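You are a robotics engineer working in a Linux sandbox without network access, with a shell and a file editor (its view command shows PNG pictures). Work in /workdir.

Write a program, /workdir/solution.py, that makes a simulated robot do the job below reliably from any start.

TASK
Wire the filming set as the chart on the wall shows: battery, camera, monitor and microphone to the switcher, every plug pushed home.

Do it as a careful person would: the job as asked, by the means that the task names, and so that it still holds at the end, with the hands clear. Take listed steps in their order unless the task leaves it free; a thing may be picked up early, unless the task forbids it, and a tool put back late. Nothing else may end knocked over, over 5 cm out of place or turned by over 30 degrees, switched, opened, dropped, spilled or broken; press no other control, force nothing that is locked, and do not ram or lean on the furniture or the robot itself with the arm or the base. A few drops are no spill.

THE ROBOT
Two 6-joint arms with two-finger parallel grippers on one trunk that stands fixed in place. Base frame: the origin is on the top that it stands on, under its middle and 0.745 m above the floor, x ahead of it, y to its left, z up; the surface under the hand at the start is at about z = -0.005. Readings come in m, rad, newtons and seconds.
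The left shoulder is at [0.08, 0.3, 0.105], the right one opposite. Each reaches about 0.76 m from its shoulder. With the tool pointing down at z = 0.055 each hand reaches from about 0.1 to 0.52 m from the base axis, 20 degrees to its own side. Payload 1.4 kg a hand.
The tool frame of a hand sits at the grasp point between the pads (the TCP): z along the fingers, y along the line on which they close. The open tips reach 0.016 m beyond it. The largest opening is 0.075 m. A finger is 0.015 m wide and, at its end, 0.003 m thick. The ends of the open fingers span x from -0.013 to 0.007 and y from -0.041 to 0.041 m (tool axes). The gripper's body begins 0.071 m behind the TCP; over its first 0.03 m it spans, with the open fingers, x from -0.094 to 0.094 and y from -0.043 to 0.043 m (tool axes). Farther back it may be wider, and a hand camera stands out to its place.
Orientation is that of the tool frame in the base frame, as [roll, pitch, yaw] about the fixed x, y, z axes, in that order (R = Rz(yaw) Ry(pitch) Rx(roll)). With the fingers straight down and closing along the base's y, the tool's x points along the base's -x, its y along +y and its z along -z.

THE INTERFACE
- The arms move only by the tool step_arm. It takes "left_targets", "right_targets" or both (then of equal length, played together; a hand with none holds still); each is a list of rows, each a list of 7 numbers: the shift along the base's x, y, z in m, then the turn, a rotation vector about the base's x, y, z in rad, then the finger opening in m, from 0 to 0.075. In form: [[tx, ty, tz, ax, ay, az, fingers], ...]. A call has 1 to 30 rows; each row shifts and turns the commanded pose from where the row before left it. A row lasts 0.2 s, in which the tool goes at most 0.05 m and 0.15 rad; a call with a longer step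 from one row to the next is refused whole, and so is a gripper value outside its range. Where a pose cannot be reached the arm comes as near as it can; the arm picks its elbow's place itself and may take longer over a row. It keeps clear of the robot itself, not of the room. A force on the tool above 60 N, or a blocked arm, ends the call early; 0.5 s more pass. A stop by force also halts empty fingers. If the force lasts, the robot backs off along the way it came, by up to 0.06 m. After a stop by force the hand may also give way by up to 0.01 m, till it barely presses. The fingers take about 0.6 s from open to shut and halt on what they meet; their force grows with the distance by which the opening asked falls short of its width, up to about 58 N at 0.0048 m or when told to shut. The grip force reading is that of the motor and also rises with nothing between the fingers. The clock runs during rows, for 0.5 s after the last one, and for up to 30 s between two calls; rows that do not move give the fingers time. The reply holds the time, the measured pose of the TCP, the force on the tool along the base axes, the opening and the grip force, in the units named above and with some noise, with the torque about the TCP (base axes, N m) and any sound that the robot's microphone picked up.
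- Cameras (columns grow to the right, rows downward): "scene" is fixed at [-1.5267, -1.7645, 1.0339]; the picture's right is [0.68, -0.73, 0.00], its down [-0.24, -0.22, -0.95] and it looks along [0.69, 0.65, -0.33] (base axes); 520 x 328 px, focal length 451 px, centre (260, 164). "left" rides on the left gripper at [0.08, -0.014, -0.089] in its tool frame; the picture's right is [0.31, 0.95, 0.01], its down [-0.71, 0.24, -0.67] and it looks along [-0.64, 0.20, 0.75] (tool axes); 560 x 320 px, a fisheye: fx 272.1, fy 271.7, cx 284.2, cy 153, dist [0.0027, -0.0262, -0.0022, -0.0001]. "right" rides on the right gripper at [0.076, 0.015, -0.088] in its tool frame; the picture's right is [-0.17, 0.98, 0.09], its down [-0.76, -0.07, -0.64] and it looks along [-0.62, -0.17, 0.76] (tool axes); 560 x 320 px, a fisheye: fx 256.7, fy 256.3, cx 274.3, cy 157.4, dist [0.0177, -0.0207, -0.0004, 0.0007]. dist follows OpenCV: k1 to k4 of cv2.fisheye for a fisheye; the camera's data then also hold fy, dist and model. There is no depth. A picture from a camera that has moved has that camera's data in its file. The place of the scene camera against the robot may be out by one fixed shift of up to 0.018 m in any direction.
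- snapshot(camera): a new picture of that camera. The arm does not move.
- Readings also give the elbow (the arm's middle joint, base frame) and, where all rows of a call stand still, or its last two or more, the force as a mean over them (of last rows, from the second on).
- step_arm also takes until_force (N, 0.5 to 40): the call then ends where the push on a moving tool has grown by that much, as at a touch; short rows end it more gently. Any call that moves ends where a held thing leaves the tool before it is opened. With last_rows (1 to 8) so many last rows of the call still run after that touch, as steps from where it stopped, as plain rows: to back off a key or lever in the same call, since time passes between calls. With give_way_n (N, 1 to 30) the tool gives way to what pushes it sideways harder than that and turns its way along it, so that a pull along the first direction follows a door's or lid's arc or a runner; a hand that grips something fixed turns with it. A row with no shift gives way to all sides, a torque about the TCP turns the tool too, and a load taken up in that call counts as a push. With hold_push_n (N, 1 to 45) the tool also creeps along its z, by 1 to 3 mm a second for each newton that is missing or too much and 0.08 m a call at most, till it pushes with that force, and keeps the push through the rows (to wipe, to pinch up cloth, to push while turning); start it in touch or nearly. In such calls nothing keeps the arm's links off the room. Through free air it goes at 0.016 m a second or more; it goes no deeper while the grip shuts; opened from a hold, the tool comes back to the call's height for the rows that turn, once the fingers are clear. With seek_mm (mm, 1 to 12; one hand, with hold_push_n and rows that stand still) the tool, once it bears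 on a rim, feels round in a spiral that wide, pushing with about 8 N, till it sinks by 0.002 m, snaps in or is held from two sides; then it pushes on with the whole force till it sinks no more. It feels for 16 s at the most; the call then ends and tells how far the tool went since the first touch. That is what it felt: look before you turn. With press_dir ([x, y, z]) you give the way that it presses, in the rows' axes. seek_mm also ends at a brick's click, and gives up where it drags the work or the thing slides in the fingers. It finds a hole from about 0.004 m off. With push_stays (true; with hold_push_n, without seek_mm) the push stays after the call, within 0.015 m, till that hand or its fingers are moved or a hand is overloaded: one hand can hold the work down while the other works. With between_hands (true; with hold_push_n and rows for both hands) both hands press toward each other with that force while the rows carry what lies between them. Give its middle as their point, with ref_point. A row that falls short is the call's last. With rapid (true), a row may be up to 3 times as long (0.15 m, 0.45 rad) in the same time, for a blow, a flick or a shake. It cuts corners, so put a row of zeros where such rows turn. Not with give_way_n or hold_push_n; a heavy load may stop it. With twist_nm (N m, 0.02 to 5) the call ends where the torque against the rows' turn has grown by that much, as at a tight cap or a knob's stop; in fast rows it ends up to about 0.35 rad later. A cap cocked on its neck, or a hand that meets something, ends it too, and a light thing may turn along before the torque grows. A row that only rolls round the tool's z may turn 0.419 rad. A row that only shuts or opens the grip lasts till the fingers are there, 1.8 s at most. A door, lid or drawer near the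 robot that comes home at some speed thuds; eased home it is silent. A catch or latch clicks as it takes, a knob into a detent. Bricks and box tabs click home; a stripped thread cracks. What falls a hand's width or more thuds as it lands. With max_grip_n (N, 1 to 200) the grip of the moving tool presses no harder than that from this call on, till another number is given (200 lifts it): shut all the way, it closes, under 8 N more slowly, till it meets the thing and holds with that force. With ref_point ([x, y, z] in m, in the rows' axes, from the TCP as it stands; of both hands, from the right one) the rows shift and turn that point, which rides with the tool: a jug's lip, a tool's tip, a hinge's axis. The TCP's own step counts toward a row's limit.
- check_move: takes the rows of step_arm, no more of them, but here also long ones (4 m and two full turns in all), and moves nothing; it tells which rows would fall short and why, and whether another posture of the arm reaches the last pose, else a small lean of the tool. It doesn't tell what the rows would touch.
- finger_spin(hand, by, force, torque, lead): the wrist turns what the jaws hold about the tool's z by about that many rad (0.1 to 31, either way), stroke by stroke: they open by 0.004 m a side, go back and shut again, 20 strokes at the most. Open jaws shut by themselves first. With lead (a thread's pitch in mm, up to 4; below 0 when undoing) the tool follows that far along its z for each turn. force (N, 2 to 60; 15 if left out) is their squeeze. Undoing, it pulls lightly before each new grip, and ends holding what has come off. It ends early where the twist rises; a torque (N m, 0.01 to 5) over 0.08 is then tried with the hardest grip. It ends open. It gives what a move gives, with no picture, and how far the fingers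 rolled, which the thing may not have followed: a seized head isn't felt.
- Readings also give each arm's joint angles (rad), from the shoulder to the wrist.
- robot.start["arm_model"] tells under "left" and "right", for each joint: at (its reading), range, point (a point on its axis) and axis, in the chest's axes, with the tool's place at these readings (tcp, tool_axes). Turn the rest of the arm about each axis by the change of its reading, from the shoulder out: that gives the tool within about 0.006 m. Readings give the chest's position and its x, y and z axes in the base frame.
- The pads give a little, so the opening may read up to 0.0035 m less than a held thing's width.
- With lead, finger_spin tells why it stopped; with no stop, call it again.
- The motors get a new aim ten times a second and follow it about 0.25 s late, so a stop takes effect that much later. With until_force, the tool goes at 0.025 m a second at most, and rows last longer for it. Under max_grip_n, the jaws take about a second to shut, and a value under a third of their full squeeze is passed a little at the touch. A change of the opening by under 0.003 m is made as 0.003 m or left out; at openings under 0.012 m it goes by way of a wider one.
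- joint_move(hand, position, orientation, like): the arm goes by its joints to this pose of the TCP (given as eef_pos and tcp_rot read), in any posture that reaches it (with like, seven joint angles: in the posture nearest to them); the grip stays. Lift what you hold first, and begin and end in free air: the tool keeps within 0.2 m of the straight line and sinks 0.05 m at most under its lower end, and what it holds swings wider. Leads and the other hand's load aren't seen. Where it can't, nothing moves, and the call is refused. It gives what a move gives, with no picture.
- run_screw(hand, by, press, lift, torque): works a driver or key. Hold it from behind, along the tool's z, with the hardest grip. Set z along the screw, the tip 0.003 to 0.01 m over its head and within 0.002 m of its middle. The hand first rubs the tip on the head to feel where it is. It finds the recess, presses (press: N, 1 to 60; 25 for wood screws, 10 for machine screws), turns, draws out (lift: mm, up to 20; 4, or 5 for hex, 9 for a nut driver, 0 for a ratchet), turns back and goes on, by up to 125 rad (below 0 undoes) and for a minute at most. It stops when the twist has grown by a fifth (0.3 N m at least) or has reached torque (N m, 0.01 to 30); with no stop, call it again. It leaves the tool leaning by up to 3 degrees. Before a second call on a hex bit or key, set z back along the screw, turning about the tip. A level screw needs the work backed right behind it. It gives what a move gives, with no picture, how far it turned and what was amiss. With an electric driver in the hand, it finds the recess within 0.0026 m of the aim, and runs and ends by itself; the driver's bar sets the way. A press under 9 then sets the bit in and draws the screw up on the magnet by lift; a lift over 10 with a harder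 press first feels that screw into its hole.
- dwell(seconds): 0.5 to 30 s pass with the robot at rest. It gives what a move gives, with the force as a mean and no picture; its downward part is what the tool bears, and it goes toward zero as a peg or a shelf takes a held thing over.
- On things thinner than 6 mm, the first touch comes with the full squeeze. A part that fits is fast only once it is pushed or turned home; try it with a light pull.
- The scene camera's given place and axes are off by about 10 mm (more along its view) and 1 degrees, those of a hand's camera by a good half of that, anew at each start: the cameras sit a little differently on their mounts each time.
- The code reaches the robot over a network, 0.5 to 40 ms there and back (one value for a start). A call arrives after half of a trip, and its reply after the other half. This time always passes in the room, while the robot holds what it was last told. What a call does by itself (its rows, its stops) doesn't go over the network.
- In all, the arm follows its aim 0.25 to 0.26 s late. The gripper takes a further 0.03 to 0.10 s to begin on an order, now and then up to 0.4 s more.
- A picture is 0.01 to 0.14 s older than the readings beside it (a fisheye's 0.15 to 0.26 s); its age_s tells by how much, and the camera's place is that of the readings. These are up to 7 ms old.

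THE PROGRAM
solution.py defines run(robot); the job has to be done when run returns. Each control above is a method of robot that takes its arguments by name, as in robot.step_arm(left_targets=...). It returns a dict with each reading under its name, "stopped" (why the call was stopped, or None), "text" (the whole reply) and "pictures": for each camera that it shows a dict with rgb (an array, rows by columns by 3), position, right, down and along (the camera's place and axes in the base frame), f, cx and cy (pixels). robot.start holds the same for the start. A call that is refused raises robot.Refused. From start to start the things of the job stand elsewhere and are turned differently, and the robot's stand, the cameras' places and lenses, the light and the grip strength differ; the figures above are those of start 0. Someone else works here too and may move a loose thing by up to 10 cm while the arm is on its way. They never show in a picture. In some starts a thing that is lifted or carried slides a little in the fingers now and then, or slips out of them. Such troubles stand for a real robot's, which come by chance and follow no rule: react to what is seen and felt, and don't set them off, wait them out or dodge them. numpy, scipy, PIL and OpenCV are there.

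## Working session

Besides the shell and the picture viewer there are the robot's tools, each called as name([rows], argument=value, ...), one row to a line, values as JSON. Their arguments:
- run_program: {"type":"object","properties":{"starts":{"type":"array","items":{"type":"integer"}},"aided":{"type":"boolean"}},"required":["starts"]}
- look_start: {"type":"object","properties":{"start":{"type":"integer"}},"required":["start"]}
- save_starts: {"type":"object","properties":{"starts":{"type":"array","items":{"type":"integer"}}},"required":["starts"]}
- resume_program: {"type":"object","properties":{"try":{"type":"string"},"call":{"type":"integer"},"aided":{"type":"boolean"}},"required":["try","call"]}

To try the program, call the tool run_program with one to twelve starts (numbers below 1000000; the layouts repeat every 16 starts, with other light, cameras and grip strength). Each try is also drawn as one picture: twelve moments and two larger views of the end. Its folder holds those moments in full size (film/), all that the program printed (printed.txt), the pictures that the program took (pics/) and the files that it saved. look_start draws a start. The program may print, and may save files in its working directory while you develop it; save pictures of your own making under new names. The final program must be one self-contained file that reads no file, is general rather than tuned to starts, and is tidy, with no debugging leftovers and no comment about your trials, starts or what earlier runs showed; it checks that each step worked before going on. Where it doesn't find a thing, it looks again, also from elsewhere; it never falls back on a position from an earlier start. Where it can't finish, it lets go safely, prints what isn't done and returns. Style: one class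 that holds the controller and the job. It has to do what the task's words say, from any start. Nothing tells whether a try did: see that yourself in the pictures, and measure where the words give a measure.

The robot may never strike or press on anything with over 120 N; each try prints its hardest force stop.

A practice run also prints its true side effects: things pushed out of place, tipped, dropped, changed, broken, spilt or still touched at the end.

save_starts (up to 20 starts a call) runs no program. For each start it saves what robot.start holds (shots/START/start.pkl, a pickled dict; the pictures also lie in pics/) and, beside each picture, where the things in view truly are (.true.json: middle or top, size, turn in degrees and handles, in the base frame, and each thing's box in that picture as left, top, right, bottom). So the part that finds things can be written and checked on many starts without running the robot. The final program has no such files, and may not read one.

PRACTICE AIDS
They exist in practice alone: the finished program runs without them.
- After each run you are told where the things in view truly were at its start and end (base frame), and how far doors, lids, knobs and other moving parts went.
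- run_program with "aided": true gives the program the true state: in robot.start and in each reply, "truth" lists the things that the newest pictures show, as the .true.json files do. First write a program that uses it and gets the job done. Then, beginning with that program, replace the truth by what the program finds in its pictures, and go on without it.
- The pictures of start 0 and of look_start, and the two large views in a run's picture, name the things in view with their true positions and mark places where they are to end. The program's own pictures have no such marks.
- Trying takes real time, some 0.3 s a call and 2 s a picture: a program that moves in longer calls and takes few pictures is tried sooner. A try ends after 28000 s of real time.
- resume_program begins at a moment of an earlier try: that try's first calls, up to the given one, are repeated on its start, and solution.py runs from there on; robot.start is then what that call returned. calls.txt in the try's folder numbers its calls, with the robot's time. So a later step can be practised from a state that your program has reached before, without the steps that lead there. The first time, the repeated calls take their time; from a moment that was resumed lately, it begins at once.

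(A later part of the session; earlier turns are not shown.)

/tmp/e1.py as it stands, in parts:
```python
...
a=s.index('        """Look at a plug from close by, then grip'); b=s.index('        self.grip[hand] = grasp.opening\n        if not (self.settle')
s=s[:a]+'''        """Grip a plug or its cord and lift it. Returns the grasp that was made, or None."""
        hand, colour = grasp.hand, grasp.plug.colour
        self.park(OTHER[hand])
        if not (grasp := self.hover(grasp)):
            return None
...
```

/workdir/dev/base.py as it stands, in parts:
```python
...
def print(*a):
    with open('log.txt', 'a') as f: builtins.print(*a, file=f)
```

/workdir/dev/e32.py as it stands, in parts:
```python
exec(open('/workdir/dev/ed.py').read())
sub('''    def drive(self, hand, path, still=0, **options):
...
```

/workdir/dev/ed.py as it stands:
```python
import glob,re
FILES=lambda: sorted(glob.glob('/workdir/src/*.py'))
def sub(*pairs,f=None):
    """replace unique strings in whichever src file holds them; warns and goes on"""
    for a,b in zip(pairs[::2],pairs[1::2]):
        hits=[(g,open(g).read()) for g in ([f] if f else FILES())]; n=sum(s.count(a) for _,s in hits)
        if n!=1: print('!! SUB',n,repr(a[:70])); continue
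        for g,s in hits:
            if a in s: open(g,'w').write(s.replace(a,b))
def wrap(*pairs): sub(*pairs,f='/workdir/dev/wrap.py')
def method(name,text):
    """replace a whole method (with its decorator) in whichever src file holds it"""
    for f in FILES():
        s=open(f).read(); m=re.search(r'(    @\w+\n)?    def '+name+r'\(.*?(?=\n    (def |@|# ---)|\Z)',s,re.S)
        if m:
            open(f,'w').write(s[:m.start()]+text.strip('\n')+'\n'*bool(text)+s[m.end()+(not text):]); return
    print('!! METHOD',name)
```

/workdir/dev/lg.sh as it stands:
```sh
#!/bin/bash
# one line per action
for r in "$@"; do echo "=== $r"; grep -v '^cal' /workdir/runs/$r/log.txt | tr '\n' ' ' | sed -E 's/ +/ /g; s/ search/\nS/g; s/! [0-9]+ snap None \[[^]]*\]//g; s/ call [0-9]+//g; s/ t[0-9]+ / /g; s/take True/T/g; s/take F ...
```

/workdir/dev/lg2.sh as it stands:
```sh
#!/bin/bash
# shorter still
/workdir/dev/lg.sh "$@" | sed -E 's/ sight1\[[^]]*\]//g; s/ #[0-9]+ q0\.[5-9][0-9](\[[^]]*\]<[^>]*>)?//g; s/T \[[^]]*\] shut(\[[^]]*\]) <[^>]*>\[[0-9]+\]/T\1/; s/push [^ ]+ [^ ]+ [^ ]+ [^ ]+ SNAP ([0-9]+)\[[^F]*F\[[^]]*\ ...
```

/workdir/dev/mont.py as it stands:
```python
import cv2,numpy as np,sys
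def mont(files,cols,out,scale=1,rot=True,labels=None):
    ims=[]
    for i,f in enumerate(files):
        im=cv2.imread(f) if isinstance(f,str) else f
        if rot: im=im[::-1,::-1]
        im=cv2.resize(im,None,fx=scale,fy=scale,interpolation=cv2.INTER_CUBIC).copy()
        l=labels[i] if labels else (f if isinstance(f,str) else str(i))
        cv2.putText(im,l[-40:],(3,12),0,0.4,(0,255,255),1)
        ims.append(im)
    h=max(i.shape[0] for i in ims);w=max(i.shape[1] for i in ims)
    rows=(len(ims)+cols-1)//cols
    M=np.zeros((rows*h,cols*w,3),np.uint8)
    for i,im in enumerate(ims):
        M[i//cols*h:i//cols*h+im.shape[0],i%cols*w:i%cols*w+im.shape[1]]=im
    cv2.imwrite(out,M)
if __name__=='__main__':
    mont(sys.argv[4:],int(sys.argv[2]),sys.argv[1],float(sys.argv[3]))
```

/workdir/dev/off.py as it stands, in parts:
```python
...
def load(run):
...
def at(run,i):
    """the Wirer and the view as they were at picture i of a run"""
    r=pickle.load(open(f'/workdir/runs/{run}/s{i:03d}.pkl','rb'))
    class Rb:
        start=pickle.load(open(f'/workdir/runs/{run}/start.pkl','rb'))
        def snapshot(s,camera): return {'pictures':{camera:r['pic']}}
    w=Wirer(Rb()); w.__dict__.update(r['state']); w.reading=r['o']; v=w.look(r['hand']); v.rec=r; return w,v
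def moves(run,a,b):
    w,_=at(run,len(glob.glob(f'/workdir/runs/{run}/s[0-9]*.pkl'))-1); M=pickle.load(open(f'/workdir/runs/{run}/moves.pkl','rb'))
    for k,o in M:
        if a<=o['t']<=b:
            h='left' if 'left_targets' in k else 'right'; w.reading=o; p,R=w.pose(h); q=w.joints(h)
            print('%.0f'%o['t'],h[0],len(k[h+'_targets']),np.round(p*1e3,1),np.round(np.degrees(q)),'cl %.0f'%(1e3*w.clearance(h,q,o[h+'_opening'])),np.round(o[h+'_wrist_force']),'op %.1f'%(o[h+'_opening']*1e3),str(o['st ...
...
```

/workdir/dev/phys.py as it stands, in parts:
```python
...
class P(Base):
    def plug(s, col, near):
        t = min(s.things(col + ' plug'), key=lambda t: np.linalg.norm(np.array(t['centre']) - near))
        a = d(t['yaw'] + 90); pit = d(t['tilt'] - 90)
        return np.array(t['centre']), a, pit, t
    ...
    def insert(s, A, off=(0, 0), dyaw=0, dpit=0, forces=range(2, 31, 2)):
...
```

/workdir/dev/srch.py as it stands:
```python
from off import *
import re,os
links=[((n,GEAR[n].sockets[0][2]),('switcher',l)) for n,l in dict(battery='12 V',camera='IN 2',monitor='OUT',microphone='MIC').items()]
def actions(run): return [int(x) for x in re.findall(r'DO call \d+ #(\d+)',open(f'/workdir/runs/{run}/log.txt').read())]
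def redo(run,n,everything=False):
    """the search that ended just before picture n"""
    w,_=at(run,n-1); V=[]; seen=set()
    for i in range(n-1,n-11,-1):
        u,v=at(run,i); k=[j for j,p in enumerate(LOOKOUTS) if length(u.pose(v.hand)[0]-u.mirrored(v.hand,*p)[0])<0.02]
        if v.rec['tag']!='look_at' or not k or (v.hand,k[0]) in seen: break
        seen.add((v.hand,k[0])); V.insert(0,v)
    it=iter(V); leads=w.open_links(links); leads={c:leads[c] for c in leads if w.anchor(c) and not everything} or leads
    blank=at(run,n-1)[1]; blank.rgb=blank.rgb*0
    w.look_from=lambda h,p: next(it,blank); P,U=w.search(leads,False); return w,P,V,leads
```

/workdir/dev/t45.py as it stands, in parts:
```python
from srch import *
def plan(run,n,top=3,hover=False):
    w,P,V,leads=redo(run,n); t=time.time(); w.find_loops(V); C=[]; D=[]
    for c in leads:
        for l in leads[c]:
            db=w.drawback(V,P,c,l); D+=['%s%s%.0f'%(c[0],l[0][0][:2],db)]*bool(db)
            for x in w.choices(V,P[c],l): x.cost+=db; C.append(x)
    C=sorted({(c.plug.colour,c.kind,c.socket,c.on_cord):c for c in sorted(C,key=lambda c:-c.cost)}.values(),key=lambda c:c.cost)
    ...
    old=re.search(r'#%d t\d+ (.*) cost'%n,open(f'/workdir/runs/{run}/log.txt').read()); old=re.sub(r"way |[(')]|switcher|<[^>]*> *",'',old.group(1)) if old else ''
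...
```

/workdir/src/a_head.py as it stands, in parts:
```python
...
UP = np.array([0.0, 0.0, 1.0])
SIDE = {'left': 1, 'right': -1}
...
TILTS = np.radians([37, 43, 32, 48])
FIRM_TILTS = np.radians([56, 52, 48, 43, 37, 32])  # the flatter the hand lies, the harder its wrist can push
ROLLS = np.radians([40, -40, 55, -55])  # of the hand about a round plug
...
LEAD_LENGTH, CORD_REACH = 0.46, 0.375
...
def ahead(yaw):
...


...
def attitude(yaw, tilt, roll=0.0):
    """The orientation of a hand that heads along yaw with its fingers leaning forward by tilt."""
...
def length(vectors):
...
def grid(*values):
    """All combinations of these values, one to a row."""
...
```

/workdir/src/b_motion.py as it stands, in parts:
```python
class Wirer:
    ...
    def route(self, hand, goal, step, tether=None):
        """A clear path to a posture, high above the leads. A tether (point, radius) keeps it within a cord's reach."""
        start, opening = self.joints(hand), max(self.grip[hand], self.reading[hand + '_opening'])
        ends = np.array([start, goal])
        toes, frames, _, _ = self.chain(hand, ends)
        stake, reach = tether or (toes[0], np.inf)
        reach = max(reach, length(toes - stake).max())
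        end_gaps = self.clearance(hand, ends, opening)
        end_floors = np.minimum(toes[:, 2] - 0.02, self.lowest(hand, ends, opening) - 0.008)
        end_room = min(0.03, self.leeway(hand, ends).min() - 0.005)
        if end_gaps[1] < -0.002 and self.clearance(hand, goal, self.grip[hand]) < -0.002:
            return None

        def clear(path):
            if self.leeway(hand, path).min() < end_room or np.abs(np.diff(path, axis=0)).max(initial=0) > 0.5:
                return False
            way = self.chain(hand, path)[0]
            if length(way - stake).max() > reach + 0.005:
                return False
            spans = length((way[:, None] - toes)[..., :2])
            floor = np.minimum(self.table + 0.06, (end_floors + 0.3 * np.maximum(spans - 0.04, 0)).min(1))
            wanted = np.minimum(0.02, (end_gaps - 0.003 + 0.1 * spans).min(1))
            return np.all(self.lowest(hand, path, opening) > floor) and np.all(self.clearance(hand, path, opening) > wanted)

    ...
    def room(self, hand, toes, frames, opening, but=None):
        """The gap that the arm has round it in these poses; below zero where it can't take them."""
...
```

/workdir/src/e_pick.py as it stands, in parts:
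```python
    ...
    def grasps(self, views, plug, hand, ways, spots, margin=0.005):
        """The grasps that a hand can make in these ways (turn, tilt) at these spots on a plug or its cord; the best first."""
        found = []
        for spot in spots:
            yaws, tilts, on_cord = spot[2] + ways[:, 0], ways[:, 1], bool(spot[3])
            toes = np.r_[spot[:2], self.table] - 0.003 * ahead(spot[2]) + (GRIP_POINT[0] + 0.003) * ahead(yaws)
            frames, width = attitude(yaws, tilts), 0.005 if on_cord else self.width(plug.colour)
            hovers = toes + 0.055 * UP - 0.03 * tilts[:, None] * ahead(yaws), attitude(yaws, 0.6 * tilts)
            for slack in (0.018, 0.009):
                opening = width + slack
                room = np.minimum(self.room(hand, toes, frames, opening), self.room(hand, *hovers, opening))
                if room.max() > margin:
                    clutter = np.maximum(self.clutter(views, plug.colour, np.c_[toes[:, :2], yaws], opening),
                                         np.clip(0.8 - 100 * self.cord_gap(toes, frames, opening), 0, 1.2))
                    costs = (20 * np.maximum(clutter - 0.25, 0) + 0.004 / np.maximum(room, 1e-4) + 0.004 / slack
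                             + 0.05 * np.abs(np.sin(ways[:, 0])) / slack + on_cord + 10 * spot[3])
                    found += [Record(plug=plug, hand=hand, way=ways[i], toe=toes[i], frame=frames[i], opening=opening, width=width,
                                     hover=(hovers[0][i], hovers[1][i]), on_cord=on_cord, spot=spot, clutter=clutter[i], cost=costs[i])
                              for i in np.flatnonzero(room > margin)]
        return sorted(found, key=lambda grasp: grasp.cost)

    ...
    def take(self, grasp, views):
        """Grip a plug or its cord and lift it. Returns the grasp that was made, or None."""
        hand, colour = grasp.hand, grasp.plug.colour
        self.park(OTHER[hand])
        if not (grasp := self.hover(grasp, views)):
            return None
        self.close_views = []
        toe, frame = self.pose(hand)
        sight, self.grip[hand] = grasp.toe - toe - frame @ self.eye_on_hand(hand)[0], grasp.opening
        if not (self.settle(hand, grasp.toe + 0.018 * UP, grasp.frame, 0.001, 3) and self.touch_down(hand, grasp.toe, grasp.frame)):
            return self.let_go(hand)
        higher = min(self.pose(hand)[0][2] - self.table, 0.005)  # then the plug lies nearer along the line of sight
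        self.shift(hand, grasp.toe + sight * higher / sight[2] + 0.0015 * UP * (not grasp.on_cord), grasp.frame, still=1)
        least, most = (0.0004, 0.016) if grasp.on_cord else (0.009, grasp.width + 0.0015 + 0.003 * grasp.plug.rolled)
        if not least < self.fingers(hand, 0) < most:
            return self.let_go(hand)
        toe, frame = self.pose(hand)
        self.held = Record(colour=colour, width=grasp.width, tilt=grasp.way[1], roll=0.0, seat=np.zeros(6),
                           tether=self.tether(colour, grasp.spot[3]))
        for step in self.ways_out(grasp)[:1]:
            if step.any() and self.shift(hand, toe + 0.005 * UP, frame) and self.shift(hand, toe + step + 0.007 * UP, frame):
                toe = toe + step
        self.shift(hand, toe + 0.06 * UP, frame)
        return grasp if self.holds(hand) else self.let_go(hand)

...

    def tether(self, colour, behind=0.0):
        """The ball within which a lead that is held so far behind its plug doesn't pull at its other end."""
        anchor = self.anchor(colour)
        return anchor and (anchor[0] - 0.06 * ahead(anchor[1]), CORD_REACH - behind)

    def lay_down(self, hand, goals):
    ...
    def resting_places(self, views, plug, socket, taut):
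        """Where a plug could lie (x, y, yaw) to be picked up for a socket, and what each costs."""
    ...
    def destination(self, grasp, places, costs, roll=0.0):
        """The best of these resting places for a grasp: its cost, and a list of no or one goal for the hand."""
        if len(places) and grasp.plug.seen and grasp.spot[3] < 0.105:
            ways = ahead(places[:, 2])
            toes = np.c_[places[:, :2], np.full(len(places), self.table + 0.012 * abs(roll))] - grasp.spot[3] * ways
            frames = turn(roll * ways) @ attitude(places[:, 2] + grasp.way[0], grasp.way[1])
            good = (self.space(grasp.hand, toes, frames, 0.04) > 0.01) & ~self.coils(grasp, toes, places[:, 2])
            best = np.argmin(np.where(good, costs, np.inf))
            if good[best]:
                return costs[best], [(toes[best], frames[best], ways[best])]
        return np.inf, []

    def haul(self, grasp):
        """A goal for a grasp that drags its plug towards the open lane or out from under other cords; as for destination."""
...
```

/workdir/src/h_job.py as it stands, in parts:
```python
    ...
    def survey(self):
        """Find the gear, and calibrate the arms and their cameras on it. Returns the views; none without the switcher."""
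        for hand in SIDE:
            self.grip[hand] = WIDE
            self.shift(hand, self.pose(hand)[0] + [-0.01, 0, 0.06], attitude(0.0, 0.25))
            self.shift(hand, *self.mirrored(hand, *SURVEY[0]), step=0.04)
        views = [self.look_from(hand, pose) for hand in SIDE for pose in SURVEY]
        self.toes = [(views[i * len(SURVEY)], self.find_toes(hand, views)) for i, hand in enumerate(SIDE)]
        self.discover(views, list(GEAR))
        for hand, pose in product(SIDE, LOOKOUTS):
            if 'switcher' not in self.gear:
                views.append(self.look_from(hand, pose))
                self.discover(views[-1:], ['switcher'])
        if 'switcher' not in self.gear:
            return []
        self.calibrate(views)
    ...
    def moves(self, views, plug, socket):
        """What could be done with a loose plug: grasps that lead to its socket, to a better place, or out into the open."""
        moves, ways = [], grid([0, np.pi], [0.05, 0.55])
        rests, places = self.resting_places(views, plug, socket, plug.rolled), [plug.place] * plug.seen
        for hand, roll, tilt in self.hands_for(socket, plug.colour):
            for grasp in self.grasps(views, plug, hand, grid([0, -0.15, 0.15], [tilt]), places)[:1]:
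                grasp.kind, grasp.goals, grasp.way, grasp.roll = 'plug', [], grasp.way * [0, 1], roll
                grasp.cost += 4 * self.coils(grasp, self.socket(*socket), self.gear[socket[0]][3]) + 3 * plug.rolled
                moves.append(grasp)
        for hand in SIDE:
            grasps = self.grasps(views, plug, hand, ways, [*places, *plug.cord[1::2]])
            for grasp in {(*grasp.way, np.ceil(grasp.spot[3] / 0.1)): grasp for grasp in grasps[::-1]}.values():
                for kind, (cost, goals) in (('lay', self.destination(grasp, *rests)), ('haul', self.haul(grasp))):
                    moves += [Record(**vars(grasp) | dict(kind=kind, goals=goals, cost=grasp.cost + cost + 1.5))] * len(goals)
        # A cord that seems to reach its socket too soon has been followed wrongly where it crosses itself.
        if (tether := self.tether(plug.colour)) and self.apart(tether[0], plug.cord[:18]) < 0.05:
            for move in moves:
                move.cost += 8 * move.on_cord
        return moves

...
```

run_program(starts=[57,73,77,89,105,80,93,68], aided=true)

```text
start 57: the program ran to its end; ended at 1872 s after 943 calls; force stops 0; side effects: gear yellow lead is still touched; picture: runs/043_start57/film.png
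truly, at the start (base frame, m): yellow lead middle [0.141, -0.156, -0.005]; yellow plug middle [0.15, 0.074, -0.001], turned -10.0 degrees; yellow plug middle [0.15, -0.387, -0.001], turned 178.0 degrees; red lead middle [0.24, 0.115, -0.005]; red plug middle [0.272, 0.33, -0.001], turned -8.0 degrees; red plug middle [0.199, -0.09, -0.001], turned 134.0 degrees; white lead middle [0.264, -0.008, -0.005]; white plug middle [0.298, 0.209, -0.001], turned -10.0 degrees; white plug middle [0.251, -0.23, -0.001], turned 178.0 degrees; blue lead middle [0.32, -0.016, -0.005]; blue plug middle [0.403, 0.188, -0.001], turned -29.0 degrees; blue plug middle [0.273, -0.233, -0.001], turned 171.0 degrees; battery middle [0.512, 0.287, 0.071], turned -65.0 degrees; monitor middle [0.392, -0.303, 0.095], turned -105.0 degrees; small fountain tier middle [0.448, 0.389, 0.008], turned -82.0 degrees; microphone middle [0.299, -0.421, 0.104], turned -157.0 degrees
truly, at the end (base frame, m): yellow lead middle [0.14, -0.406, 0.007]; yellow plug middle [0.207, -0.246, -0.001], turned -39.0 degrees; yellow plug middle [0.276, -0.441, 0.036], turned 90.0 degrees; red lead middle [0.237, -0.155, 0.012]; red plug middle [0.363, -0.09, 0.037], turned -104.0 degrees; red plug middle [0.313, -0.281, 0.036], turned -107.0 degrees; white lead middle [0.33, 0.183, 0.021]; white plug middle [0.458, 0.26, 0.036], turned -103.0 degrees; white plug middle [0.397, 0.037, 0.036], turned -105.0 degrees; blue lead middle [0.282, 0.063, 0.01]; blue plug middle [0.399, 0.141, 0.035], turned -104.0 degrees; blue plug middle [0.374, -0.048, 0.035], turned -103.0 degrees; microphone middle [0.347, -0.442, 0.104], turned -91.0 degrees; monitor middle [0.393, -0.303, 0.095], turned -105.0 degrees; small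 fountain tier middle [0.448, 0.389, 0.008], turned -82.0 degrees; large fountain tier middle [0.459, 0.529, 0.011], turned -130.0 degrees
Not done: the microphone is not wired to the switcher.

start 73: the program ran to its end; ended at 1387 s after 741 calls; force stops 0; side effects: gear yellow lead is still touched; picture: runs/043_start73/film.png
truly, at the start (base frame, m): yellow lead middle [0.141, -0.154, -0.005]; yellow plug middle [0.155, 0.069, -0.001], turned -19.0 degrees; yellow plug middle [0.145, -0.381, -0.001], turned 169.0 degrees; red lead middle [0.238, 0.115, -0.005]; red plug middle [0.271, 0.326, -0.001], turned -14.0 degrees; red plug middle [0.193, -0.082, -0.001], turned 125.0 degrees; white lead middle [0.264, -0.007, -0.005]; white plug middle [0.3, 0.21, -0.001], turned -11.0 degrees; white plug middle [0.251, -0.229, -0.001], turned 178.0 degrees; blue lead middle [0.318, -0.016, -0.005]; blue plug middle [0.402, 0.188, -0.001], turned -28.0 degrees; blue plug middle [0.273, -0.234, -0.001], turned 172.0 degrees; battery middle [0.512, 0.287, 0.071], turned -65.0 degrees; monitor middle [0.392, -0.303, 0.095], turned -105.0 degrees; small fountain tier middle [0.448, 0.389, 0.008], turned -82.0 degrees; microphone middle [0.299, -0.421, 0.104], turned -157.0 degrees
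truly, at the end (base frame, m): yellow lead middle [0.133, -0.388, 0.014]; yellow plug middle [0.125, -0.205, -0.001], turned 167.0 degrees; yellow plug middle [0.283, -0.429, 0.036], turned 76.0 degrees; red lead middle [0.284, 0.071, 0.012]; red plug middle [0.399, 0.14, 0.035], turned -101.0 degrees; red plug middle [0.376, -0.048, 0.037], turned -105.0 degrees; white lead middle [0.321, 0.173, 0.012]; white plug middle [0.444, 0.251, 0.036], turned -103.0 degrees; white plug middle [0.399, 0.037, 0.036], turned -105.0 degrees; blue lead middle [0.237, -0.156, 0.012]; blue plug middle [0.364, -0.09, 0.036], turned -105.0 degrees; blue plug middle [0.313, -0.282, 0.035], turned -104.0 degrees; microphone middle [0.354, -0.447, 0.104], turned -104.0 degrees; monitor middle [0.393, -0.303, 0.095], turned -105.0 degrees; small fountain tier middle [0.448, 0.389, 0.008], turned -82.0 degrees; large fountain tier middle [0.459, 0.529, 0.011], turned -130.0 degrees
Not done: the microphone is not wired to the switcher.

start 77: the program ran to its end; ended at 878 s after 532 calls; force stops 0; side effects: none; picture: runs/043_start77/film.png
truly, at the start (base frame, m): yellow lead middle [0.203, -0.177, -0.005]; yellow plug middle [0.136, 0.046, -0.001], turned 20.0 degrees; yellow plug middle [0.254, -0.404, -0.001], turned -164.0 degrees; red lead middle [0.217, -0.046, -0.004]; red plug middle [0.237, 0.175, -0.002], turned 0.0 degrees; red plug middle [0.182, -0.266, -0.002], turned 170.0 degrees; white lead middle [0.305, -0.019, -0.005]; white plug middle [0.347, 0.199, -0.001], turned -4.0 degrees; white plug middle [0.246, -0.232, -0.001], turned 166.0 degrees; blue lead middle [0.341, 0.066, -0.004]; blue plug middle [0.347, 0.282, -0.002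], turned -34.0 degrees; blue plug middle [0.326, -0.153, -0.002], turned 159.0 degrees; battery middle [0.522, 0.318, 0.07], turned -130.0 degrees; monitor middle [0.431, -0.277, 0.095], turned -97.0 degrees; camera middle [0.502, 0.159, 0.069], turned -99.0 degrees; microphone middle [0.377, -0.451, 0.103], turned -158.0 degrees
truly, at the end (base frame, m): yellow lead middle [0.281, -0.241, 0.025]; yellow plug middle [0.395, -0.094, 0.036], turned -100.0 degrees; yellow plug middle [0.34, -0.418, 0.036], turned -99.0 degrees; red lead middle [0.269, -0.131, 0.011]; red plug middle [0.392, -0.049, 0.035], turned -100.0 degrees; red plug middle [0.349, -0.265, 0.035], turned -101.0 degrees; white lead middle [0.327, 0.202, 0.014]; white plug middle [0.448, 0.289, 0.035], turned -99.0 degrees; white plug middle [0.414, 0.08, 0.035], turned -99.0 degrees; blue lead middle [0.304, 0.089, 0.012]; blue plug middle [0.429, 0.172, 0.035], turned -102.0 degrees; blue plug middle [0.399, -0.007, 0.035], turned -98.0 degrees; small fountain tier middle [0.34, 0.455, 0.007], turned -157.0 degrees; microphone middle [0.411, -0.429, 0.103], turned -99.0 degrees; monitor middle [0.431, -0.277, 0.095], turned -97.0 degrees; battery middle [0.53, 0.276, 0.07], turned -100.0 degrees

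start 89: the program ran to its end; ended at 1225 s after 644 calls; force stops 0; side effects: none; picture: runs/043_start89/film.png
truly, at the start (base frame, m): yellow lead middle [0.138, -0.156, -0.005]; yellow plug middle [0.144, -0.38, -0.001], turned 168.0 degrees; red lead middle [0.229, 0.111, -0.005]; red plug middle [0.266, 0.307, -0.001], turned -28.0 degrees; red plug middle [0.184, -0.065, -0.001], turned 107.0 degrees; white lead middle [0.263, -0.008, -0.004]; white plug middle [0.302, 0.207, -0.001], turned -15.0 degrees; white plug middle [0.25, -0.23, -0.001], turned 175.0 degrees; blue lead middle [0.316, -0.02, -0.005]; blue plug middle [0.401, 0.184, -0.001], turned -26.0 degrees; blue plug middle [0.273, -0.237, -0.001], turned 172.0 degrees; battery middle [0.512, 0.287, 0.071], turned -65.0 degrees; monitor middle [0.392, -0.303, 0.095], turned -105.0 degrees; small fountain tier middle [0.448, 0.389, 0.008], turned -82.0 degrees; microphone middle [0.299, -0.421, 0.104], turned -157.0 degrees; camera middle [0.481, 0.125, 0.07], turned -100.0 degrees
truly, at the end (base frame, m): yellow lead middle [0.129, -0.387, 0.012]; yellow plug middle [0.278, -0.439, 0.036], turned 82.0 degrees; red lead middle [0.298, 0.075, 0.012]; red plug middle [0.425, 0.141, 0.036], turned -100.0 degrees; white lead middle [0.331, 0.179, 0.012]; white plug middle [0.459, 0.26, 0.036], turned -104.0 degrees; blue lead middle [0.237, -0.156, 0.012]; blue plug middle [0.313, -0.282, 0.035], turned -104.0 degrees; microphone middle [0.35, -0.448, 0.104], turned -97.0 degrees; monitor middle [0.393, -0.303, 0.095], turned -105.0 degrees; small fountain tier middle [0.448, 0.389, 0.008], turned -82.0 degrees; large fountain tier middle [0.459, 0.529, 0.011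], turned -130.0 degrees; battery middle [0.538, 0.239, 0.071], turned -105.0 degrees
Not done: the microphone is not wired to the switcher.

start 105: the program ran to its end; ended at 1171 s after 668 calls; force stops 0; side effects: none; picture: runs/043_start105/film.png
truly, at the start (base frame, m): yellow lead middle [0.14, -0.155, -0.005]; yellow plug middle [0.157, 0.064, -0.001], turned -23.0 degrees; yellow plug middle [0.144, -0.38, -0.001], turned 168.0 degrees; red lead middle [0.233, 0.113, -0.005]; red plug middle [0.273, 0.315, -0.001], turned -23.0 degrees; red plug middle [0.188, -0.076, -0.001], turned 117.0 degrees; white lead middle [0.264, -0.007, -0.005]; white plug middle [0.303, 0.209, -0.001], turned -12.0 degrees; white plug middle [0.251, -0.229, -0.001], turned 178.0 degrees; blue lead middle [0.318, -0.017, -0.005]; blue plug middle [0.403, 0.187, -0.001], turned -28.0 degrees; blue plug middle [0.273, -0.234, -0.001], turned 172.0 degrees; battery middle [0.512, 0.287, 0.071], turned -65.0 degrees; monitor middle [0.392, -0.303, 0.095], turned -105.0 degrees; small fountain tier middle [0.448, 0.389, 0.008], turned -82.0 degrees; microphone middle [0.299, -0.421, 0.104], turned -157.0 degrees
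truly, at the end (base frame, m): yellow lead middle [0.235, -0.254, 0.026]; yellow plug middle [0.364, -0.135, 0.036], turned -104.0 degrees; yellow plug middle [0.28, -0.433, 0.036], turned -98.0 degrees; red lead middle [0.284, 0.072, 0.011]; white lead middle [0.33, 0.177, 0.012]; white plug middle [0.457, 0.258, 0.036], turned -103.0 degrees; blue lead middle [0.236, -0.158, 0.011]; blue plug middle [0.313, -0.282, 0.035], turned -104.0 degrees; microphone middle [0.352, -0.445, 0.104], turned -100.0 degrees; monitor middle [0.393, -0.303, 0.095], turned -105.0 degrees; small fountain tier middle [0.448, 0.389, 0.008], turned -82.0 degrees; large fountain tier middle [0.459, 0.529, 0.011], turned -130.0 degrees; battery middle [0.537, 0.238, 0.071], turned -104.0 degrees; camera middle [0.481, 0.125, 0.07], turned -100.0 degrees

start 80: the program ran to its end; ended at 1237 s after 706 calls; force stops 0; side effects: none; picture: runs/043_start80/film.png
truly, at the start (base frame, m): yellow lead middle [0.167, 0.064, -0.002]; yellow plug middle [0.24, 0.283, 0.002], turned -20.0 degrees; yellow plug middle [0.144, -0.165, 0.002], turned -173.0 degrees; red lead middle [0.305, 0.125, -0.002]; red plug middle [0.379, 0.332, 0.001], turned -35.0 degrees; red plug middle [0.228, -0.082, 0.001], turned 159.0 degrees; white lead middle [0.272, -0.071, -0.001]; white plug middle [0.306, 0.147, 0.002], turned -11.0 degrees; white plug middle [0.211, -0.281, 0.002], turned 155.0 degrees; blue lead middle [0.353, 0.004, -0.002]; blue plug middle [0.433, 0.208, 0.001], turned -14.0 degrees; blue plug middle [0.33, -0.209, 0.001], turned -168.0 degrees; battery middle [0.521, 0.34, 0.072], turned -63.0 degrees; monitor middle [0.437, -0.236, 0.095], turned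 -101.0 degrees; microphone middle [0.372, -0.368, 0.104], turned -115.0 degrees; camera middle [0.519, 0.186, 0.071], turned -96.0 degrees
truly, at the end (base frame, m): yellow lead middle [0.292, -0.204, 0.024]; yellow plug middle [0.413, -0.067, 0.038], turned -101.0 degrees; yellow plug middle [0.353, -0.377, 0.038], turned -101.0 degrees; red lead middle [0.335, 0.145, 0.014]; red plug middle [0.454, 0.204, 0.037], turned -103.0 degrees; red plug middle [0.419, 0.019, 0.037], turned -101.0 degrees; white lead middle [0.35, 0.228, 0.016]; white plug middle [0.473, 0.307, 0.037], turned -98.0 degrees; white plug middle [0.436, 0.103, 0.037], turned -101.0 degrees; blue lead middle [0.29, -0.097, 0.013]; blue plug middle [0.411, -0.023, 0.037], turned -100.0 degrees; blue plug middle [0.372, -0.222, 0.037], turned -102.0 degrees; microphone middle [0.422, -0.391, 0.104], turned -101.0 degrees; small fountain tier middle [0.453, 0.43, 0.01], turned -101.0 degrees; monitor middle [0.451, -0.238, 0.095], turned -101.0 degrees; large fountain tier middle [0.367, 0.617, 0.013], turned -118.0 degrees

start 93: the program ran to its end; ended at 1000 s after 577 calls; force stops 0; side effects: none; picture: runs/043_start93/film.png
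truly, at the start (base frame, m): yellow lead middle [0.203, -0.178, -0.005]; yellow plug middle [0.137, 0.046, -0.001], turned 17.0 degrees; yellow plug middle [0.254, -0.404, -0.001], turned -165.0 degrees; red lead middle [0.217, -0.047, -0.004]; red plug middle [0.235, 0.175, -0.002], turned 2.0 degrees; red plug middle [0.18, -0.266, -0.002], turned 169.0 degrees; white lead middle [0.308, -0.02, -0.005]; white plug middle [0.331, 0.197, -0.001], turned 15.0 degrees; white plug middle [0.245, -0.231, -0.001], turned 167.0 degrees; blue lead middle [0.348, 0.06, -0.004]; blue plug middle [0.349, 0.266, -0.002], turned -45.0 degrees; blue plug middle [0.32, -0.146, -0.002], turned 141.0 degrees; battery middle [0.522, 0.318, 0.07], turned -130.0 degrees; monitor middle [0.431, -0.277, 0.095], turned -97.0 degrees; camera middle [0.502, 0.159, 0.069], turned -99.0 degrees; microphone middle [0.377, -0.451, 0.103], turned -158.0 degrees
truly, at the end (base frame, m): yellow lead middle [0.262, -0.224, 0.023]; yellow plug middle [0.395, -0.094, 0.036], turned -99.0 degrees; yellow plug middle [0.315, -0.399, 0.036], turned -101.0 degrees; red lead middle [0.269, -0.135, 0.012]; red plug middle [0.392, -0.049, 0.035], turned -99.0 degrees; red plug middle [0.35, -0.266, 0.035], turned -98.0 degrees; white lead middle [0.317, 0.201, 0.012]; white plug middle [0.426, 0.292, 0.035], turned -98.0 degrees; white plug middle [0.413, 0.08, 0.035], turned -98.0 degrees; blue lead middle [0.319, 0.109, 0.012]; blue plug middle [0.42, 0.173, 0.035], turned -101.0 degrees; blue plug middle [0.398, -0.007, 0.035], turned -96.0 degrees; small fountain tier middle [0.34, 0.455, 0.007], turned -157.0 degrees; microphone middle [0.386, -0.413, 0.103], turned -101.0 degrees; monitor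 middle [0.431, -0.277, 0.095], turned -97.0 degrees; battery middle [0.507, 0.281, 0.07], turned -98.0 degrees

start 68: the program ran to its end; ended at 1016 s after 577 calls; force stops 0; side effects: none; picture: runs/043_start68/film.png
truly, at the start (base frame, m): yellow lead middle [0.132, 0.081, -0.002]; yellow plug middle [0.222, 0.283, 0.002], turned -22.0 degrees; yellow plug middle [0.16, -0.129, 0.002], turned -144.0 degrees; red lead middle [0.302, 0.079, -0.002]; red plug middle [0.344, 0.293, 0.001], turned 5.0 degrees; red plug middle [0.218, -0.125, 0.001], turned 148.0 degrees; white lead middle [0.25, -0.125, -0.001]; white plug middle [0.24, 0.089, 0.002], turned -23.0 degrees; white plug middle [0.257, -0.344, 0.001], turned 172.0 degrees; blue lead middle [0.317, 0.0, -0.002]; blue plug middle [0.416, 0.181, 0.001], turned -49.0 degrees; blue plug middle [0.32, -0.213, 0.001], turned -169.0 degrees; battery middle [0.47, 0.348, 0.069], turned -147.0 degrees; microphone middle [0.375, -0.394, 0.099], turned -95.0 degrees; monitor middle [0.44, -0.258, 0.092], turned -100.0 degrees; camera middle [0.506, 0.182, 0.068], turned -90.0 degrees
truly, at the end (base frame, m): yellow lead middle [0.283, -0.229, 0.022]; yellow plug middle [0.402, -0.093, 0.036], turned -99.0 degrees; yellow plug middle [0.345, -0.4, 0.036], turned -99.0 degrees; red lead middle [0.32, 0.11, 0.013]; red plug middle [0.44, 0.167, 0.036], turned -101.0 degrees; red plug middle [0.405, -0.01, 0.036], turned -99.0 degrees; white lead middle [0.327, 0.199, 0.014]; white plug middle [0.44, 0.304, 0.036], turned -98.0 degrees; white plug middle [0.418, 0.071, 0.035], turned -99.0 degrees; blue lead middle [0.277, -0.128, 0.012]; blue plug middle [0.399, -0.051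, 0.035], turned -99.0 degrees; blue plug middle [0.364, -0.245, 0.036], turned -99.0 degrees; microphone middle [0.412, -0.41, 0.099], turned -99.0 degrees; small fountain tier middle [0.38, 0.447, 0.01], turned -59.0 degrees; monitor middle [0.44, -0.258, 0.092], turned -100.0 degrees; battery middle [0.516, 0.293, 0.069], turned -98.0 degrees
```

```bash
cd /workdir && for r in 57 73 89 105; do dev/lg2.sh 043_start$r | grep -i "yellow\|^S #[0-9]* y" | sed -E 's/NO TRAVEL #[0-9]+ \w+ \[[^]]*\] \[[^]]*\] <[^>]*> at \[[^]]*\] /NT /g' | cut -c1-190 | head -12; echo; done
```

```text
S #63 right yellow [129 -26] <-104> <-180 32> cord36 haul [313 48]<22> c27.9 T[2.2] -
S #67 left yellow [203 -215] <-105> <0 32> cord8 lay [212 -256]<-53> c23.2 T[2.5] -
S #72 right yellow [256 -327] <-64> <0 32> microphone c12.3 T[12.4] ROLL sight0[0.0 0.0 0.0] SNAP20 SEATED ~ microphone [332 -435 -8] [349 -440 -4]
S #79 y[202 -255]<50>0.98
S #89 y[201 -252]<51>0.99
S #99 y[201 -252]<52>0.99
S #109 y[201 -252]<52>0.98
S #152 y[203 -254]<49>0.94 NT look_at NT look_at NT look_at NT look_at LF mic1
S #163 y[200 -252]<51>0.98
S #173 y[201 -250]<48>0.98
S #183 y[200 -253]<51>0.98
S #219 y[200 -255]<45>0.97

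S #83 y[150 53]<71>1.00 y[150 -361]<-89>0.94 left yellow [155 -202] <-85> <0 32> cord16 haul [154 -94]<90> c6.6 T[2.0] -
S #88 y[144 172]<91>0.98 y[168 -277]<-86>0.97 left yellow [158 -198] <-90> <0 32> cord8 lay [219 -142]<-28> c6.5 T[1.2] -
S #91 y[223 -228]<-92>0.92 y[165 211]<83>0.92 right yellow [224 -188] <-92> <-180 3> cord4 lay [222 -321]<-79> c7.8 T[1.8] BACK40 -
S #102 y[226 -358]<-74>1.00 y[192 85]<96>0.98 right yellow [226 -358] <-74> <0 32> microphone c0.5 T[12.6] ! 538 stopped in row 8 right hand: the arm was blocked [push, push, press, press] !
S #113 y[121 -223]<73>0.92
S #123 y[122 -211]<76>0.94
S #133 y[122 -211]<77>0.94
S #143 y[122 -211]<77>0.94
S #153 y[122 -211]<76>0.94
S #163 y[122 -212]<76>0.94
S #173 y[123 -210]<76>0.95 END seated 7 calls 741 pics 173 t 1387 real 2274 

S #86 y[152 45]<63>1.02 y[147 -376]<-97>1.01 left yellow [144 -197] <-77> <0 32> cord18 haul [280 -131]<22> c5.9 T[2.0] -
S #89 y[168 98]<119>0.99 y[197 -304]<-131>0.95 right yellow [197 -304] <-131> <-180 3> lay [230 -340]<-75> c5.2 T[12.8] -
S #92 y[217 -342]<-76>1.02 y[153 102]<98>1.01 right yellow [217 -342] <-76> <0 32> microphone c0.6 T[12.8] ROLL SNAP40 SEATED ~ microphone [319 -439 -10] [350 -448 -7]
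S #99 y[108 -211]<-84>0.90
S #109 y[108 -197]<96>0.96
S #119 y[108 -197]<90>0.95
S #129 y[108 -197]<91>0.96
S #139 y[109 -197]<87>0.95
S #149 y[108 -197]<90>0.97
S #159 y[107 -198]<97>0.95 END seated 7 calls 644 pics 159 t 1225 real 1459 

S #95 y[146 -380]<-96>1.01 y[152 51]<64>1.01 left yellow [150 -221] <-92> <0 32> cord16 haul [289 -155]<22> c5.9 T[2.2] -
S #98 y[163 82]<120>0.95 y[197 -312]<-142>0.88 right yellow [163 82] <120> <0 37> MIC c7.2 T[12.8] SNAP14 SEATED
S #104 y[146 -360]<-113>1.00 left yellow [214 -194] <-105> <0 32> cord18 haul [216 -36]<90> c7.2 T[2.6] CL0.25 -
S #112 y[141 -234]<-76>1.02 left yellow [132 -195] <-80> <0 32> cord4 haul [280 -186]<0> c6.6 T[2.6] -
S #117 y[296 -258]<-80>0.98 right yellow [286 -220] <-72> <0 32> cord4 lay [214 -323]<-66> c9.0 T[6.4] BACK50 -
S #128 y[221 -360]<-75>1.01 right yellow [221 -360] <-75> <0 32> microphone c0.5 T[12.8] ROLL sight0[0.0 0.0 0.0] SNAP24 SEATED END seated 8 calls 668 pics 131 t 1171 real 1508 
```

```bash
cd /workdir && cat > dev/show2.py <<'E'
import sys,pickle,numpy as np; sys.path.insert(0,'/workdir/dev')
from mont import mont
items=[(r,i) for r,I in eval(sys.argv[1]) for i in I]; sc=float(sys.argv[2]); cols=int(sys.argv[3])
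L=[pickle.load(open(f'/workdir/runs/{r}/s{i:03d}.pkl','rb')) for r,i in items]
mont([(255*(r['pic']['rgb'][...,::-1]/255.)**0.75).astype(np.uint8) for r in L],cols,'/workdir/view/a.png',sc,labels=[f"{a.split('start')[1]}:{i} {r['hand'][0]} {r['tag']}" for (a,i),r in zip(items,L)])
E
python dev/show2.py "[('043_start89',[90,91,92,93,94,95,96,97,98]),('043_start57',[75,77,78])]" 0.85 3
```

```text
(no output)
```

View /workdir/view/a.png

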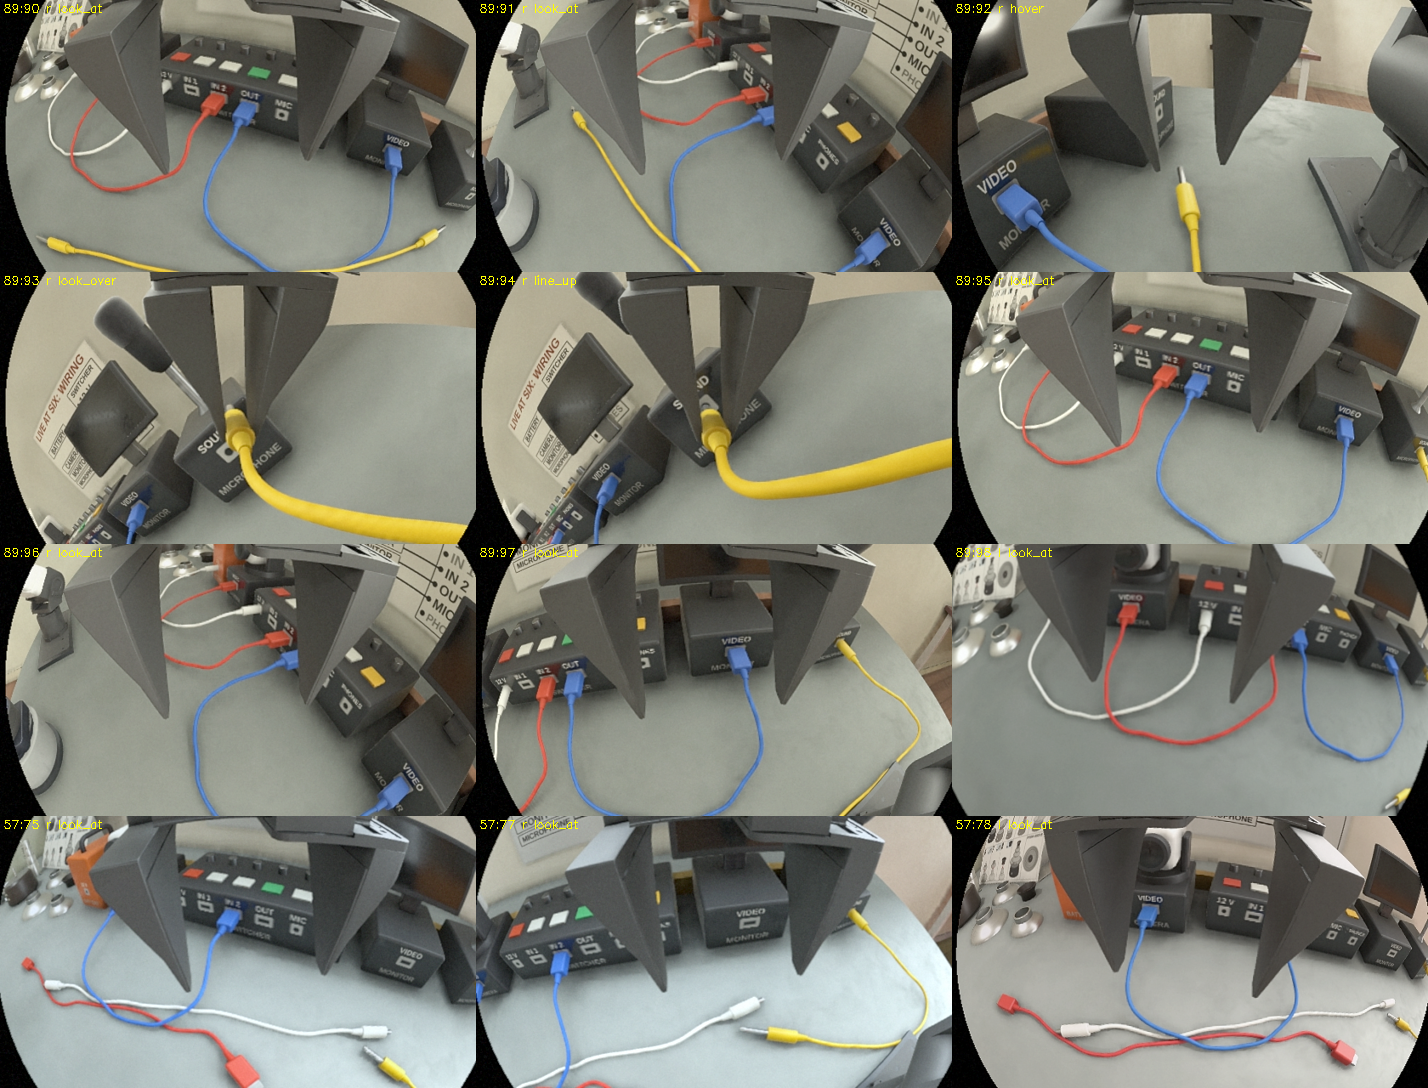

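```bash
cd /workdir && cat > dev/t67.py <<'E'
import sys; sys.path.insert(0,'/workdir/dev')
from off import *
for run,a in (('043_start89',92),('043_start57',72),('043_start73',102)):
    w,v=at(run,a); ta=v.rec['o']['t']; tb=at(run,a+2)[1].rec['o']['t']; M=pickle.load(open(f'/workdir/runs/{run}/moves.pkl','rb')); prev=None
    for k,o in M:
        if ta<=o['t']<=tb and len(k.get('right_targets',[]))>10:
            P=np.array(prev['right_eef_pos'])+np.cumsum(np.array(k['right_targets'])[:,:3],0); print(run,' '.join('%d,%d,%d'%tuple(p*100) for p in P[::2]))
        prev=o
w,_=at('043_start89',98); w.gear={}; w.seated={}
yaws=np.radians(np.arange(0,360,10))
for tilts,mis in (([.05,.55],0),([.05,.55],3),([.05,.3,.55,.9],0),([.05,.3,.55,.9],3),([-.3,.05,.3,.55,.9,1.1],3)):
    print(tilts,mis)
    for x in (.22,.19,.16,.13,.11):
        s=''
        for y in np.arange(0,-.5,-.02):
            ok=np.zeros(36,bool)
            for h in SIDE:
                for t in tilts:
                    toes=np.tile([x,y,w.table],(36,1)); r=np.minimum(w.room(h,toes,attitude(yaws,t+0*yaws),.025),w.room(h,toes+.055*UP-.03*t*ahead(yaws),attitude(yaws,.6*t+0*yaws),.025)); ok|=r>.005
            ok=ok[:18]|ok[18:]; ok=ok|np.roll(ok,mis)|np.roll(ok,-mis); s+=' .123456789#'[int(np.ceil(ok.mean()*10))+1] if ok.any() else '.'
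        print(x,s)
E
python dev/t67.py
```

```text
043_start89 22,-15,13 22,-16,13 22,-18,13 22,-20,12 22,-21,12 22,-23,12 21,-25,12 21,-26,12 21,-28,11 21,-29,11 20,-31,11 20,-32,6 20,-32,6
043_start89 20,-33,9 18,-32,14 18,-33,15 19,-36,16 19,-38,17 19,-42,18 19,-47,19 18,-52,20 18,-51,15 18,-49,11 18,-46,8 18,-44,7
043_start57 23,-9,13 23,-13,13 23,-16,12 23,-19,12 23,-23,12 24,-26,11 24,-29,11 24,-30,6 24,-30,6
043_start57 24,-31,9 23,-31,13 22,-32,15 22,-35,16 22,-38,17 22,-42,19 22,-47,20 20,-52,21 20,-51,16 20,-49,11 19,-46,8 19,-44,7
043_start73 22,-35,2 22,-35,2 22,-35,1 22,-35,1 22,-35,0 22,-35,0
043_start73 21,-35,9 19,-34,14 20,-35,16 20,-37,17 21,-40,18 21,-44,19 21,-49,20 20,-51,18 20,-49,14 20,-46,10 20,-43,7 20,-43,7
[0.05, 0.55] 0
0.22 ############9888889######
0.19 ###########77764567789###
0.16 ###########72......1468##
0.13 ##########83........1248#
0.11 ########852...........25#
[0.05, 0.55] 3
0.22 #########################
0.19 ##############9899#######
0.16 ############4......28####
0.13 ###########7........25###
0.11 #########85...........5##
[0.05, 0.3, 0.55, 0.9] 0
0.22 ############9888889######
0.19 ###########98776677789###
0.16 ###########9521....2468##
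0.13 ##########954.......1349#
0.11 #########62...........25#
[0.05, 0.3, 0.55, 0.9] 3
0.22 #########################
0.19 ###############9#########
0.16 ############952....48####
0.13 ###########87.......27###
0.11 #########95...........5##
[-0.3, 0.05, 0.3, 0.55, 0.9, 1.1] 3
0.22 #########################
0.19 #########################
0.16 ##############985249#####
0.13 ############82......7####
0.11 ##########75........2####
```

```bash
cd /workdir && cat > dev/e33.py <<'E'
exec(open('/workdir/dev/ed.py').read())
sub('''        """A clear path to a posture, high above the leads. A tether (point, radius) keeps it within a cord's reach."""
''','''        """A clear path to a posture, high above the leads and within the tether of a held lead."""
''',
'''        stake, reach = tether or (toes[0], np.inf)
        reach = max(reach, length(toes - stake).max())
''','''        stake, reach, loose = tether or (toes[0], np.inf, True)
        reach = max(reach, length(toes - stake).max() + 0.04 * loose)
''',
"if length(way - stake).max() > reach + 0.005:","if length(way - stake).max() > reach + 0.005 + loose * (attempt / 400) ** 3:",
'''        """The ball within which a lead that is held so far behind its plug doesn't pull at its other end."""
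        anchor = self.anchor(colour)
        return anchor and (anchor[0] - 0.06 * ahead(anchor[1]), CORD_REACH - behind)
''','''        """The ball within which a lead that is held so far behind its plug doesn't pull at its other end; and if that is loose."""
        if anchor := self.anchor(colour):
            return anchor[0] - 0.06 * ahead(anchor[1]), CORD_REACH - behind, False
        return None if far_end is None else (np.r_[far_end, self.table], LEAD_LENGTH - behind, True)
''',
"def tether(self, colour, behind=0.0):","def tether(self, colour, behind=0.0, far_end=None):",
"        hand, colour = grasp.hand, grasp.plug.colour\n        self.park","        hand, colour, far_end = grasp.hand, grasp.plug.colour, grasp.plug.far_end\n        self.park",
"tether=self.tether(colour, grasp.spot[3]))","tether=self.tether(colour, grasp.spot[3], far_end))",
"                opening = width + slack\n","                opening = width + slack + 0.016 * abs(np.sin(ways[0, 0]))\n",
"attitude(places[:, 2] + grasp.way[0], grasp.way[1])","attitude(places[:, 2] + np.pi * round(grasp.way[0] / np.pi), grasp.way[1])",
"        moves, ways = [], grid([0, np.pi], [0.05, 0.55])\n        rests, places = self.resting_places(views, plug, socket, plug.rolled), [plug.place] * plug.seen\n",
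"        moves, rests, places = [], self.resting_places(views, plug, socket, plug.rolled), [plug.place] * plug.seen\n",
'''        for hand in SIDE:
            grasps = self.grasps(views, plug, hand, ways, [*places, *plug.cord[1::2]])
            for grasp in {(*grasp.way, np.ceil(grasp.spot[3] / 0.1)): grasp for grasp in grasps[::-1]}.values():
                for kind, (cost, goals) in (('lay', self.destination(grasp, *rests)), ('haul', self.haul(grasp))):
                    moves += [Record(**vars(grasp) | dict(kind=kind, goals=goals, cost=grasp.cost + cost + 1.5))] * len(goals)
''','''        for ways in (grid(*SQUARE_WAYS), grid(*ASKEW_WAYS)):
            grasps = [grasp for hand in SIDE for grasp in self.grasps(views, plug, hand, ways, [*places, *plug.cord[1::2]])]
            for grasp in {(grasp.hand, *grasp.way, np.ceil(grasp.spot[3] / 0.1)): grasp for grasp in grasps[::-1]}.values():
                for kind, (cost, goals) in (('lay', self.destination(grasp, *rests)), ('haul', self.haul(grasp))):
                    moves += [Record(**vars(grasp) | dict(kind=kind, goals=goals, cost=grasp.cost + cost + 1.5))] * len(goals)
            if any(move.kind != 'haul' for move in moves):
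                break
''',
"FIRM_TILTS =","""# Turns of the hand against a lead that is only to be moved, and its tilts. The closing fingers turn the lead square.
SQUARE_WAYS = [0, np.pi], [0.05, 0.55]
ASKEW_WAYS = [-0.55, 0.55, np.pi - 0.55, np.pi + 0.55], [0.05, 0.55, 0.8]
FIRM_TILTS =""")
E
python dev/e33.py; grep -n "tether" src/*.py | grep -v "def \|held.tether" | cut -c1-170; cd dev; time OMP_NUM_THREADS=1 python t45.py "[('043_start57',79),('043_start57',163),('043_start73',113),('043_start89',109),('043_start105',98),('043_start105',104),('043_start89',86),('043_start73',83),('043_start73',88)]" 2>&1 | cut -c1-300
```

```text
src/b_motion.py:198:        """A clear path to a posture, high above the leads and within the tether of a held lead."""
src/b_motion.py:202:        stake, reach, loose = tether or (toes[0], np.inf, True)
src/b_motion.py:239:        path = self.route(hand, goal, step, tether) if self.leeway(hand, goal) > 0 else None
src/e_pick.py:73:        if tether := self.tether(colour, behind):
src/e_pick.py:74:            good &= length(toes - tether[0]) < max(tether[1], length(grasp.toe - tether[0]))
src/e_pick.py:153:                           tether=self.tether(colour, grasp.spot[3], far_end))
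src/e_pick.py:213:            stake = self.tether(plug.colour)[0][:2]
src/e_pick.py:261:        if tether := self.tether(grasp.plug.colour, behind + 0.025):
src/e_pick.py:262:            span = grasp.toe - 0.025 * ahead(grasp.spot[2]) - tether[0]  # the stiff cord leaves the fingers straight
src/e_pick.py:263:            good &= length(span + steps) < max(tether[1] * grasp.plug.seen, length(span))
src/h_job.py:99:        if (tether := self.tether(plug.colour)) and self.apart(tether[0], plug.cord[:18]) < 0.05:
043:57 79 | y lay MIC l[201 -254 50 0]w211>200,-139 c7.0 | y haul MIC l[201 -254 50 0]w211>129,-181 c13.1 || was 
043:57 163 | y lay MIC l[199 -252 -308 0]w211>290,-119 c6.7 | y haul MIC l[199 -252 -308 0]w211>304,-142 c12.9 | y haul MIC r[93 -466 -256 25]w211>228,-522 c20.1 || was 
043:73 113 | y lay MIC l[120 -223 72 0]w148>260,-119 c9.1 | y haul MIC l[120 -223 72 0]w148>123,-122 c14.5 || was 
043:89 109 | y haul MIC r[91 -453 7999 12]w180>230,-508 c5.9 || was 
043:105 98 | y plug MIC r[163 81 120 0]w0 c7.2 | y lay mic r[196 -312 -141 0]w211>230,-339 c7.7 | y lay MIC r[163 81 120 0]w0>170,80 c7.9 || was right yellow [163 82] , MIC
043:105 104 | y haul mic l[213 -194 254 18]w0>215,-36 c7.2 || was left yellow [214 -194] cord18 haul [216 -36]
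043:89 86 | y haul mic l[143 -197 282 18]w0>280,-131 c5.9 | y plug MIC r[152 44 63 0]w0 c15.9 | y lay MIC l[152 44 63 0]w180>230,200 c18.1 || was left yellow [144 -197] cord18 haul [280 -131]
043:73 83 | y haul mic l[154 -202 -85 16]w0>154,-93 c6.6 | y plug MIC r[150 53 71 0]w0 c15.9 | y lay MIC l[150 53 71 0]w180>200,180 c18.2 || was left yellow [155 -202] cord16 haul [154 -94]
043:73 88 | y lay mic l[157 -197 270 8]w0>219,-142 c6.5 | y plug MIC r[144 171 90 0]w0 c7.5 | y lay MIC r[144 171 90 0]w0>200,200 c8.3 || was left yellow [158 -198] cord8 lay [219 -142]
real	0m40.316s
user	0m38.329s
sys	0m2.094s
```

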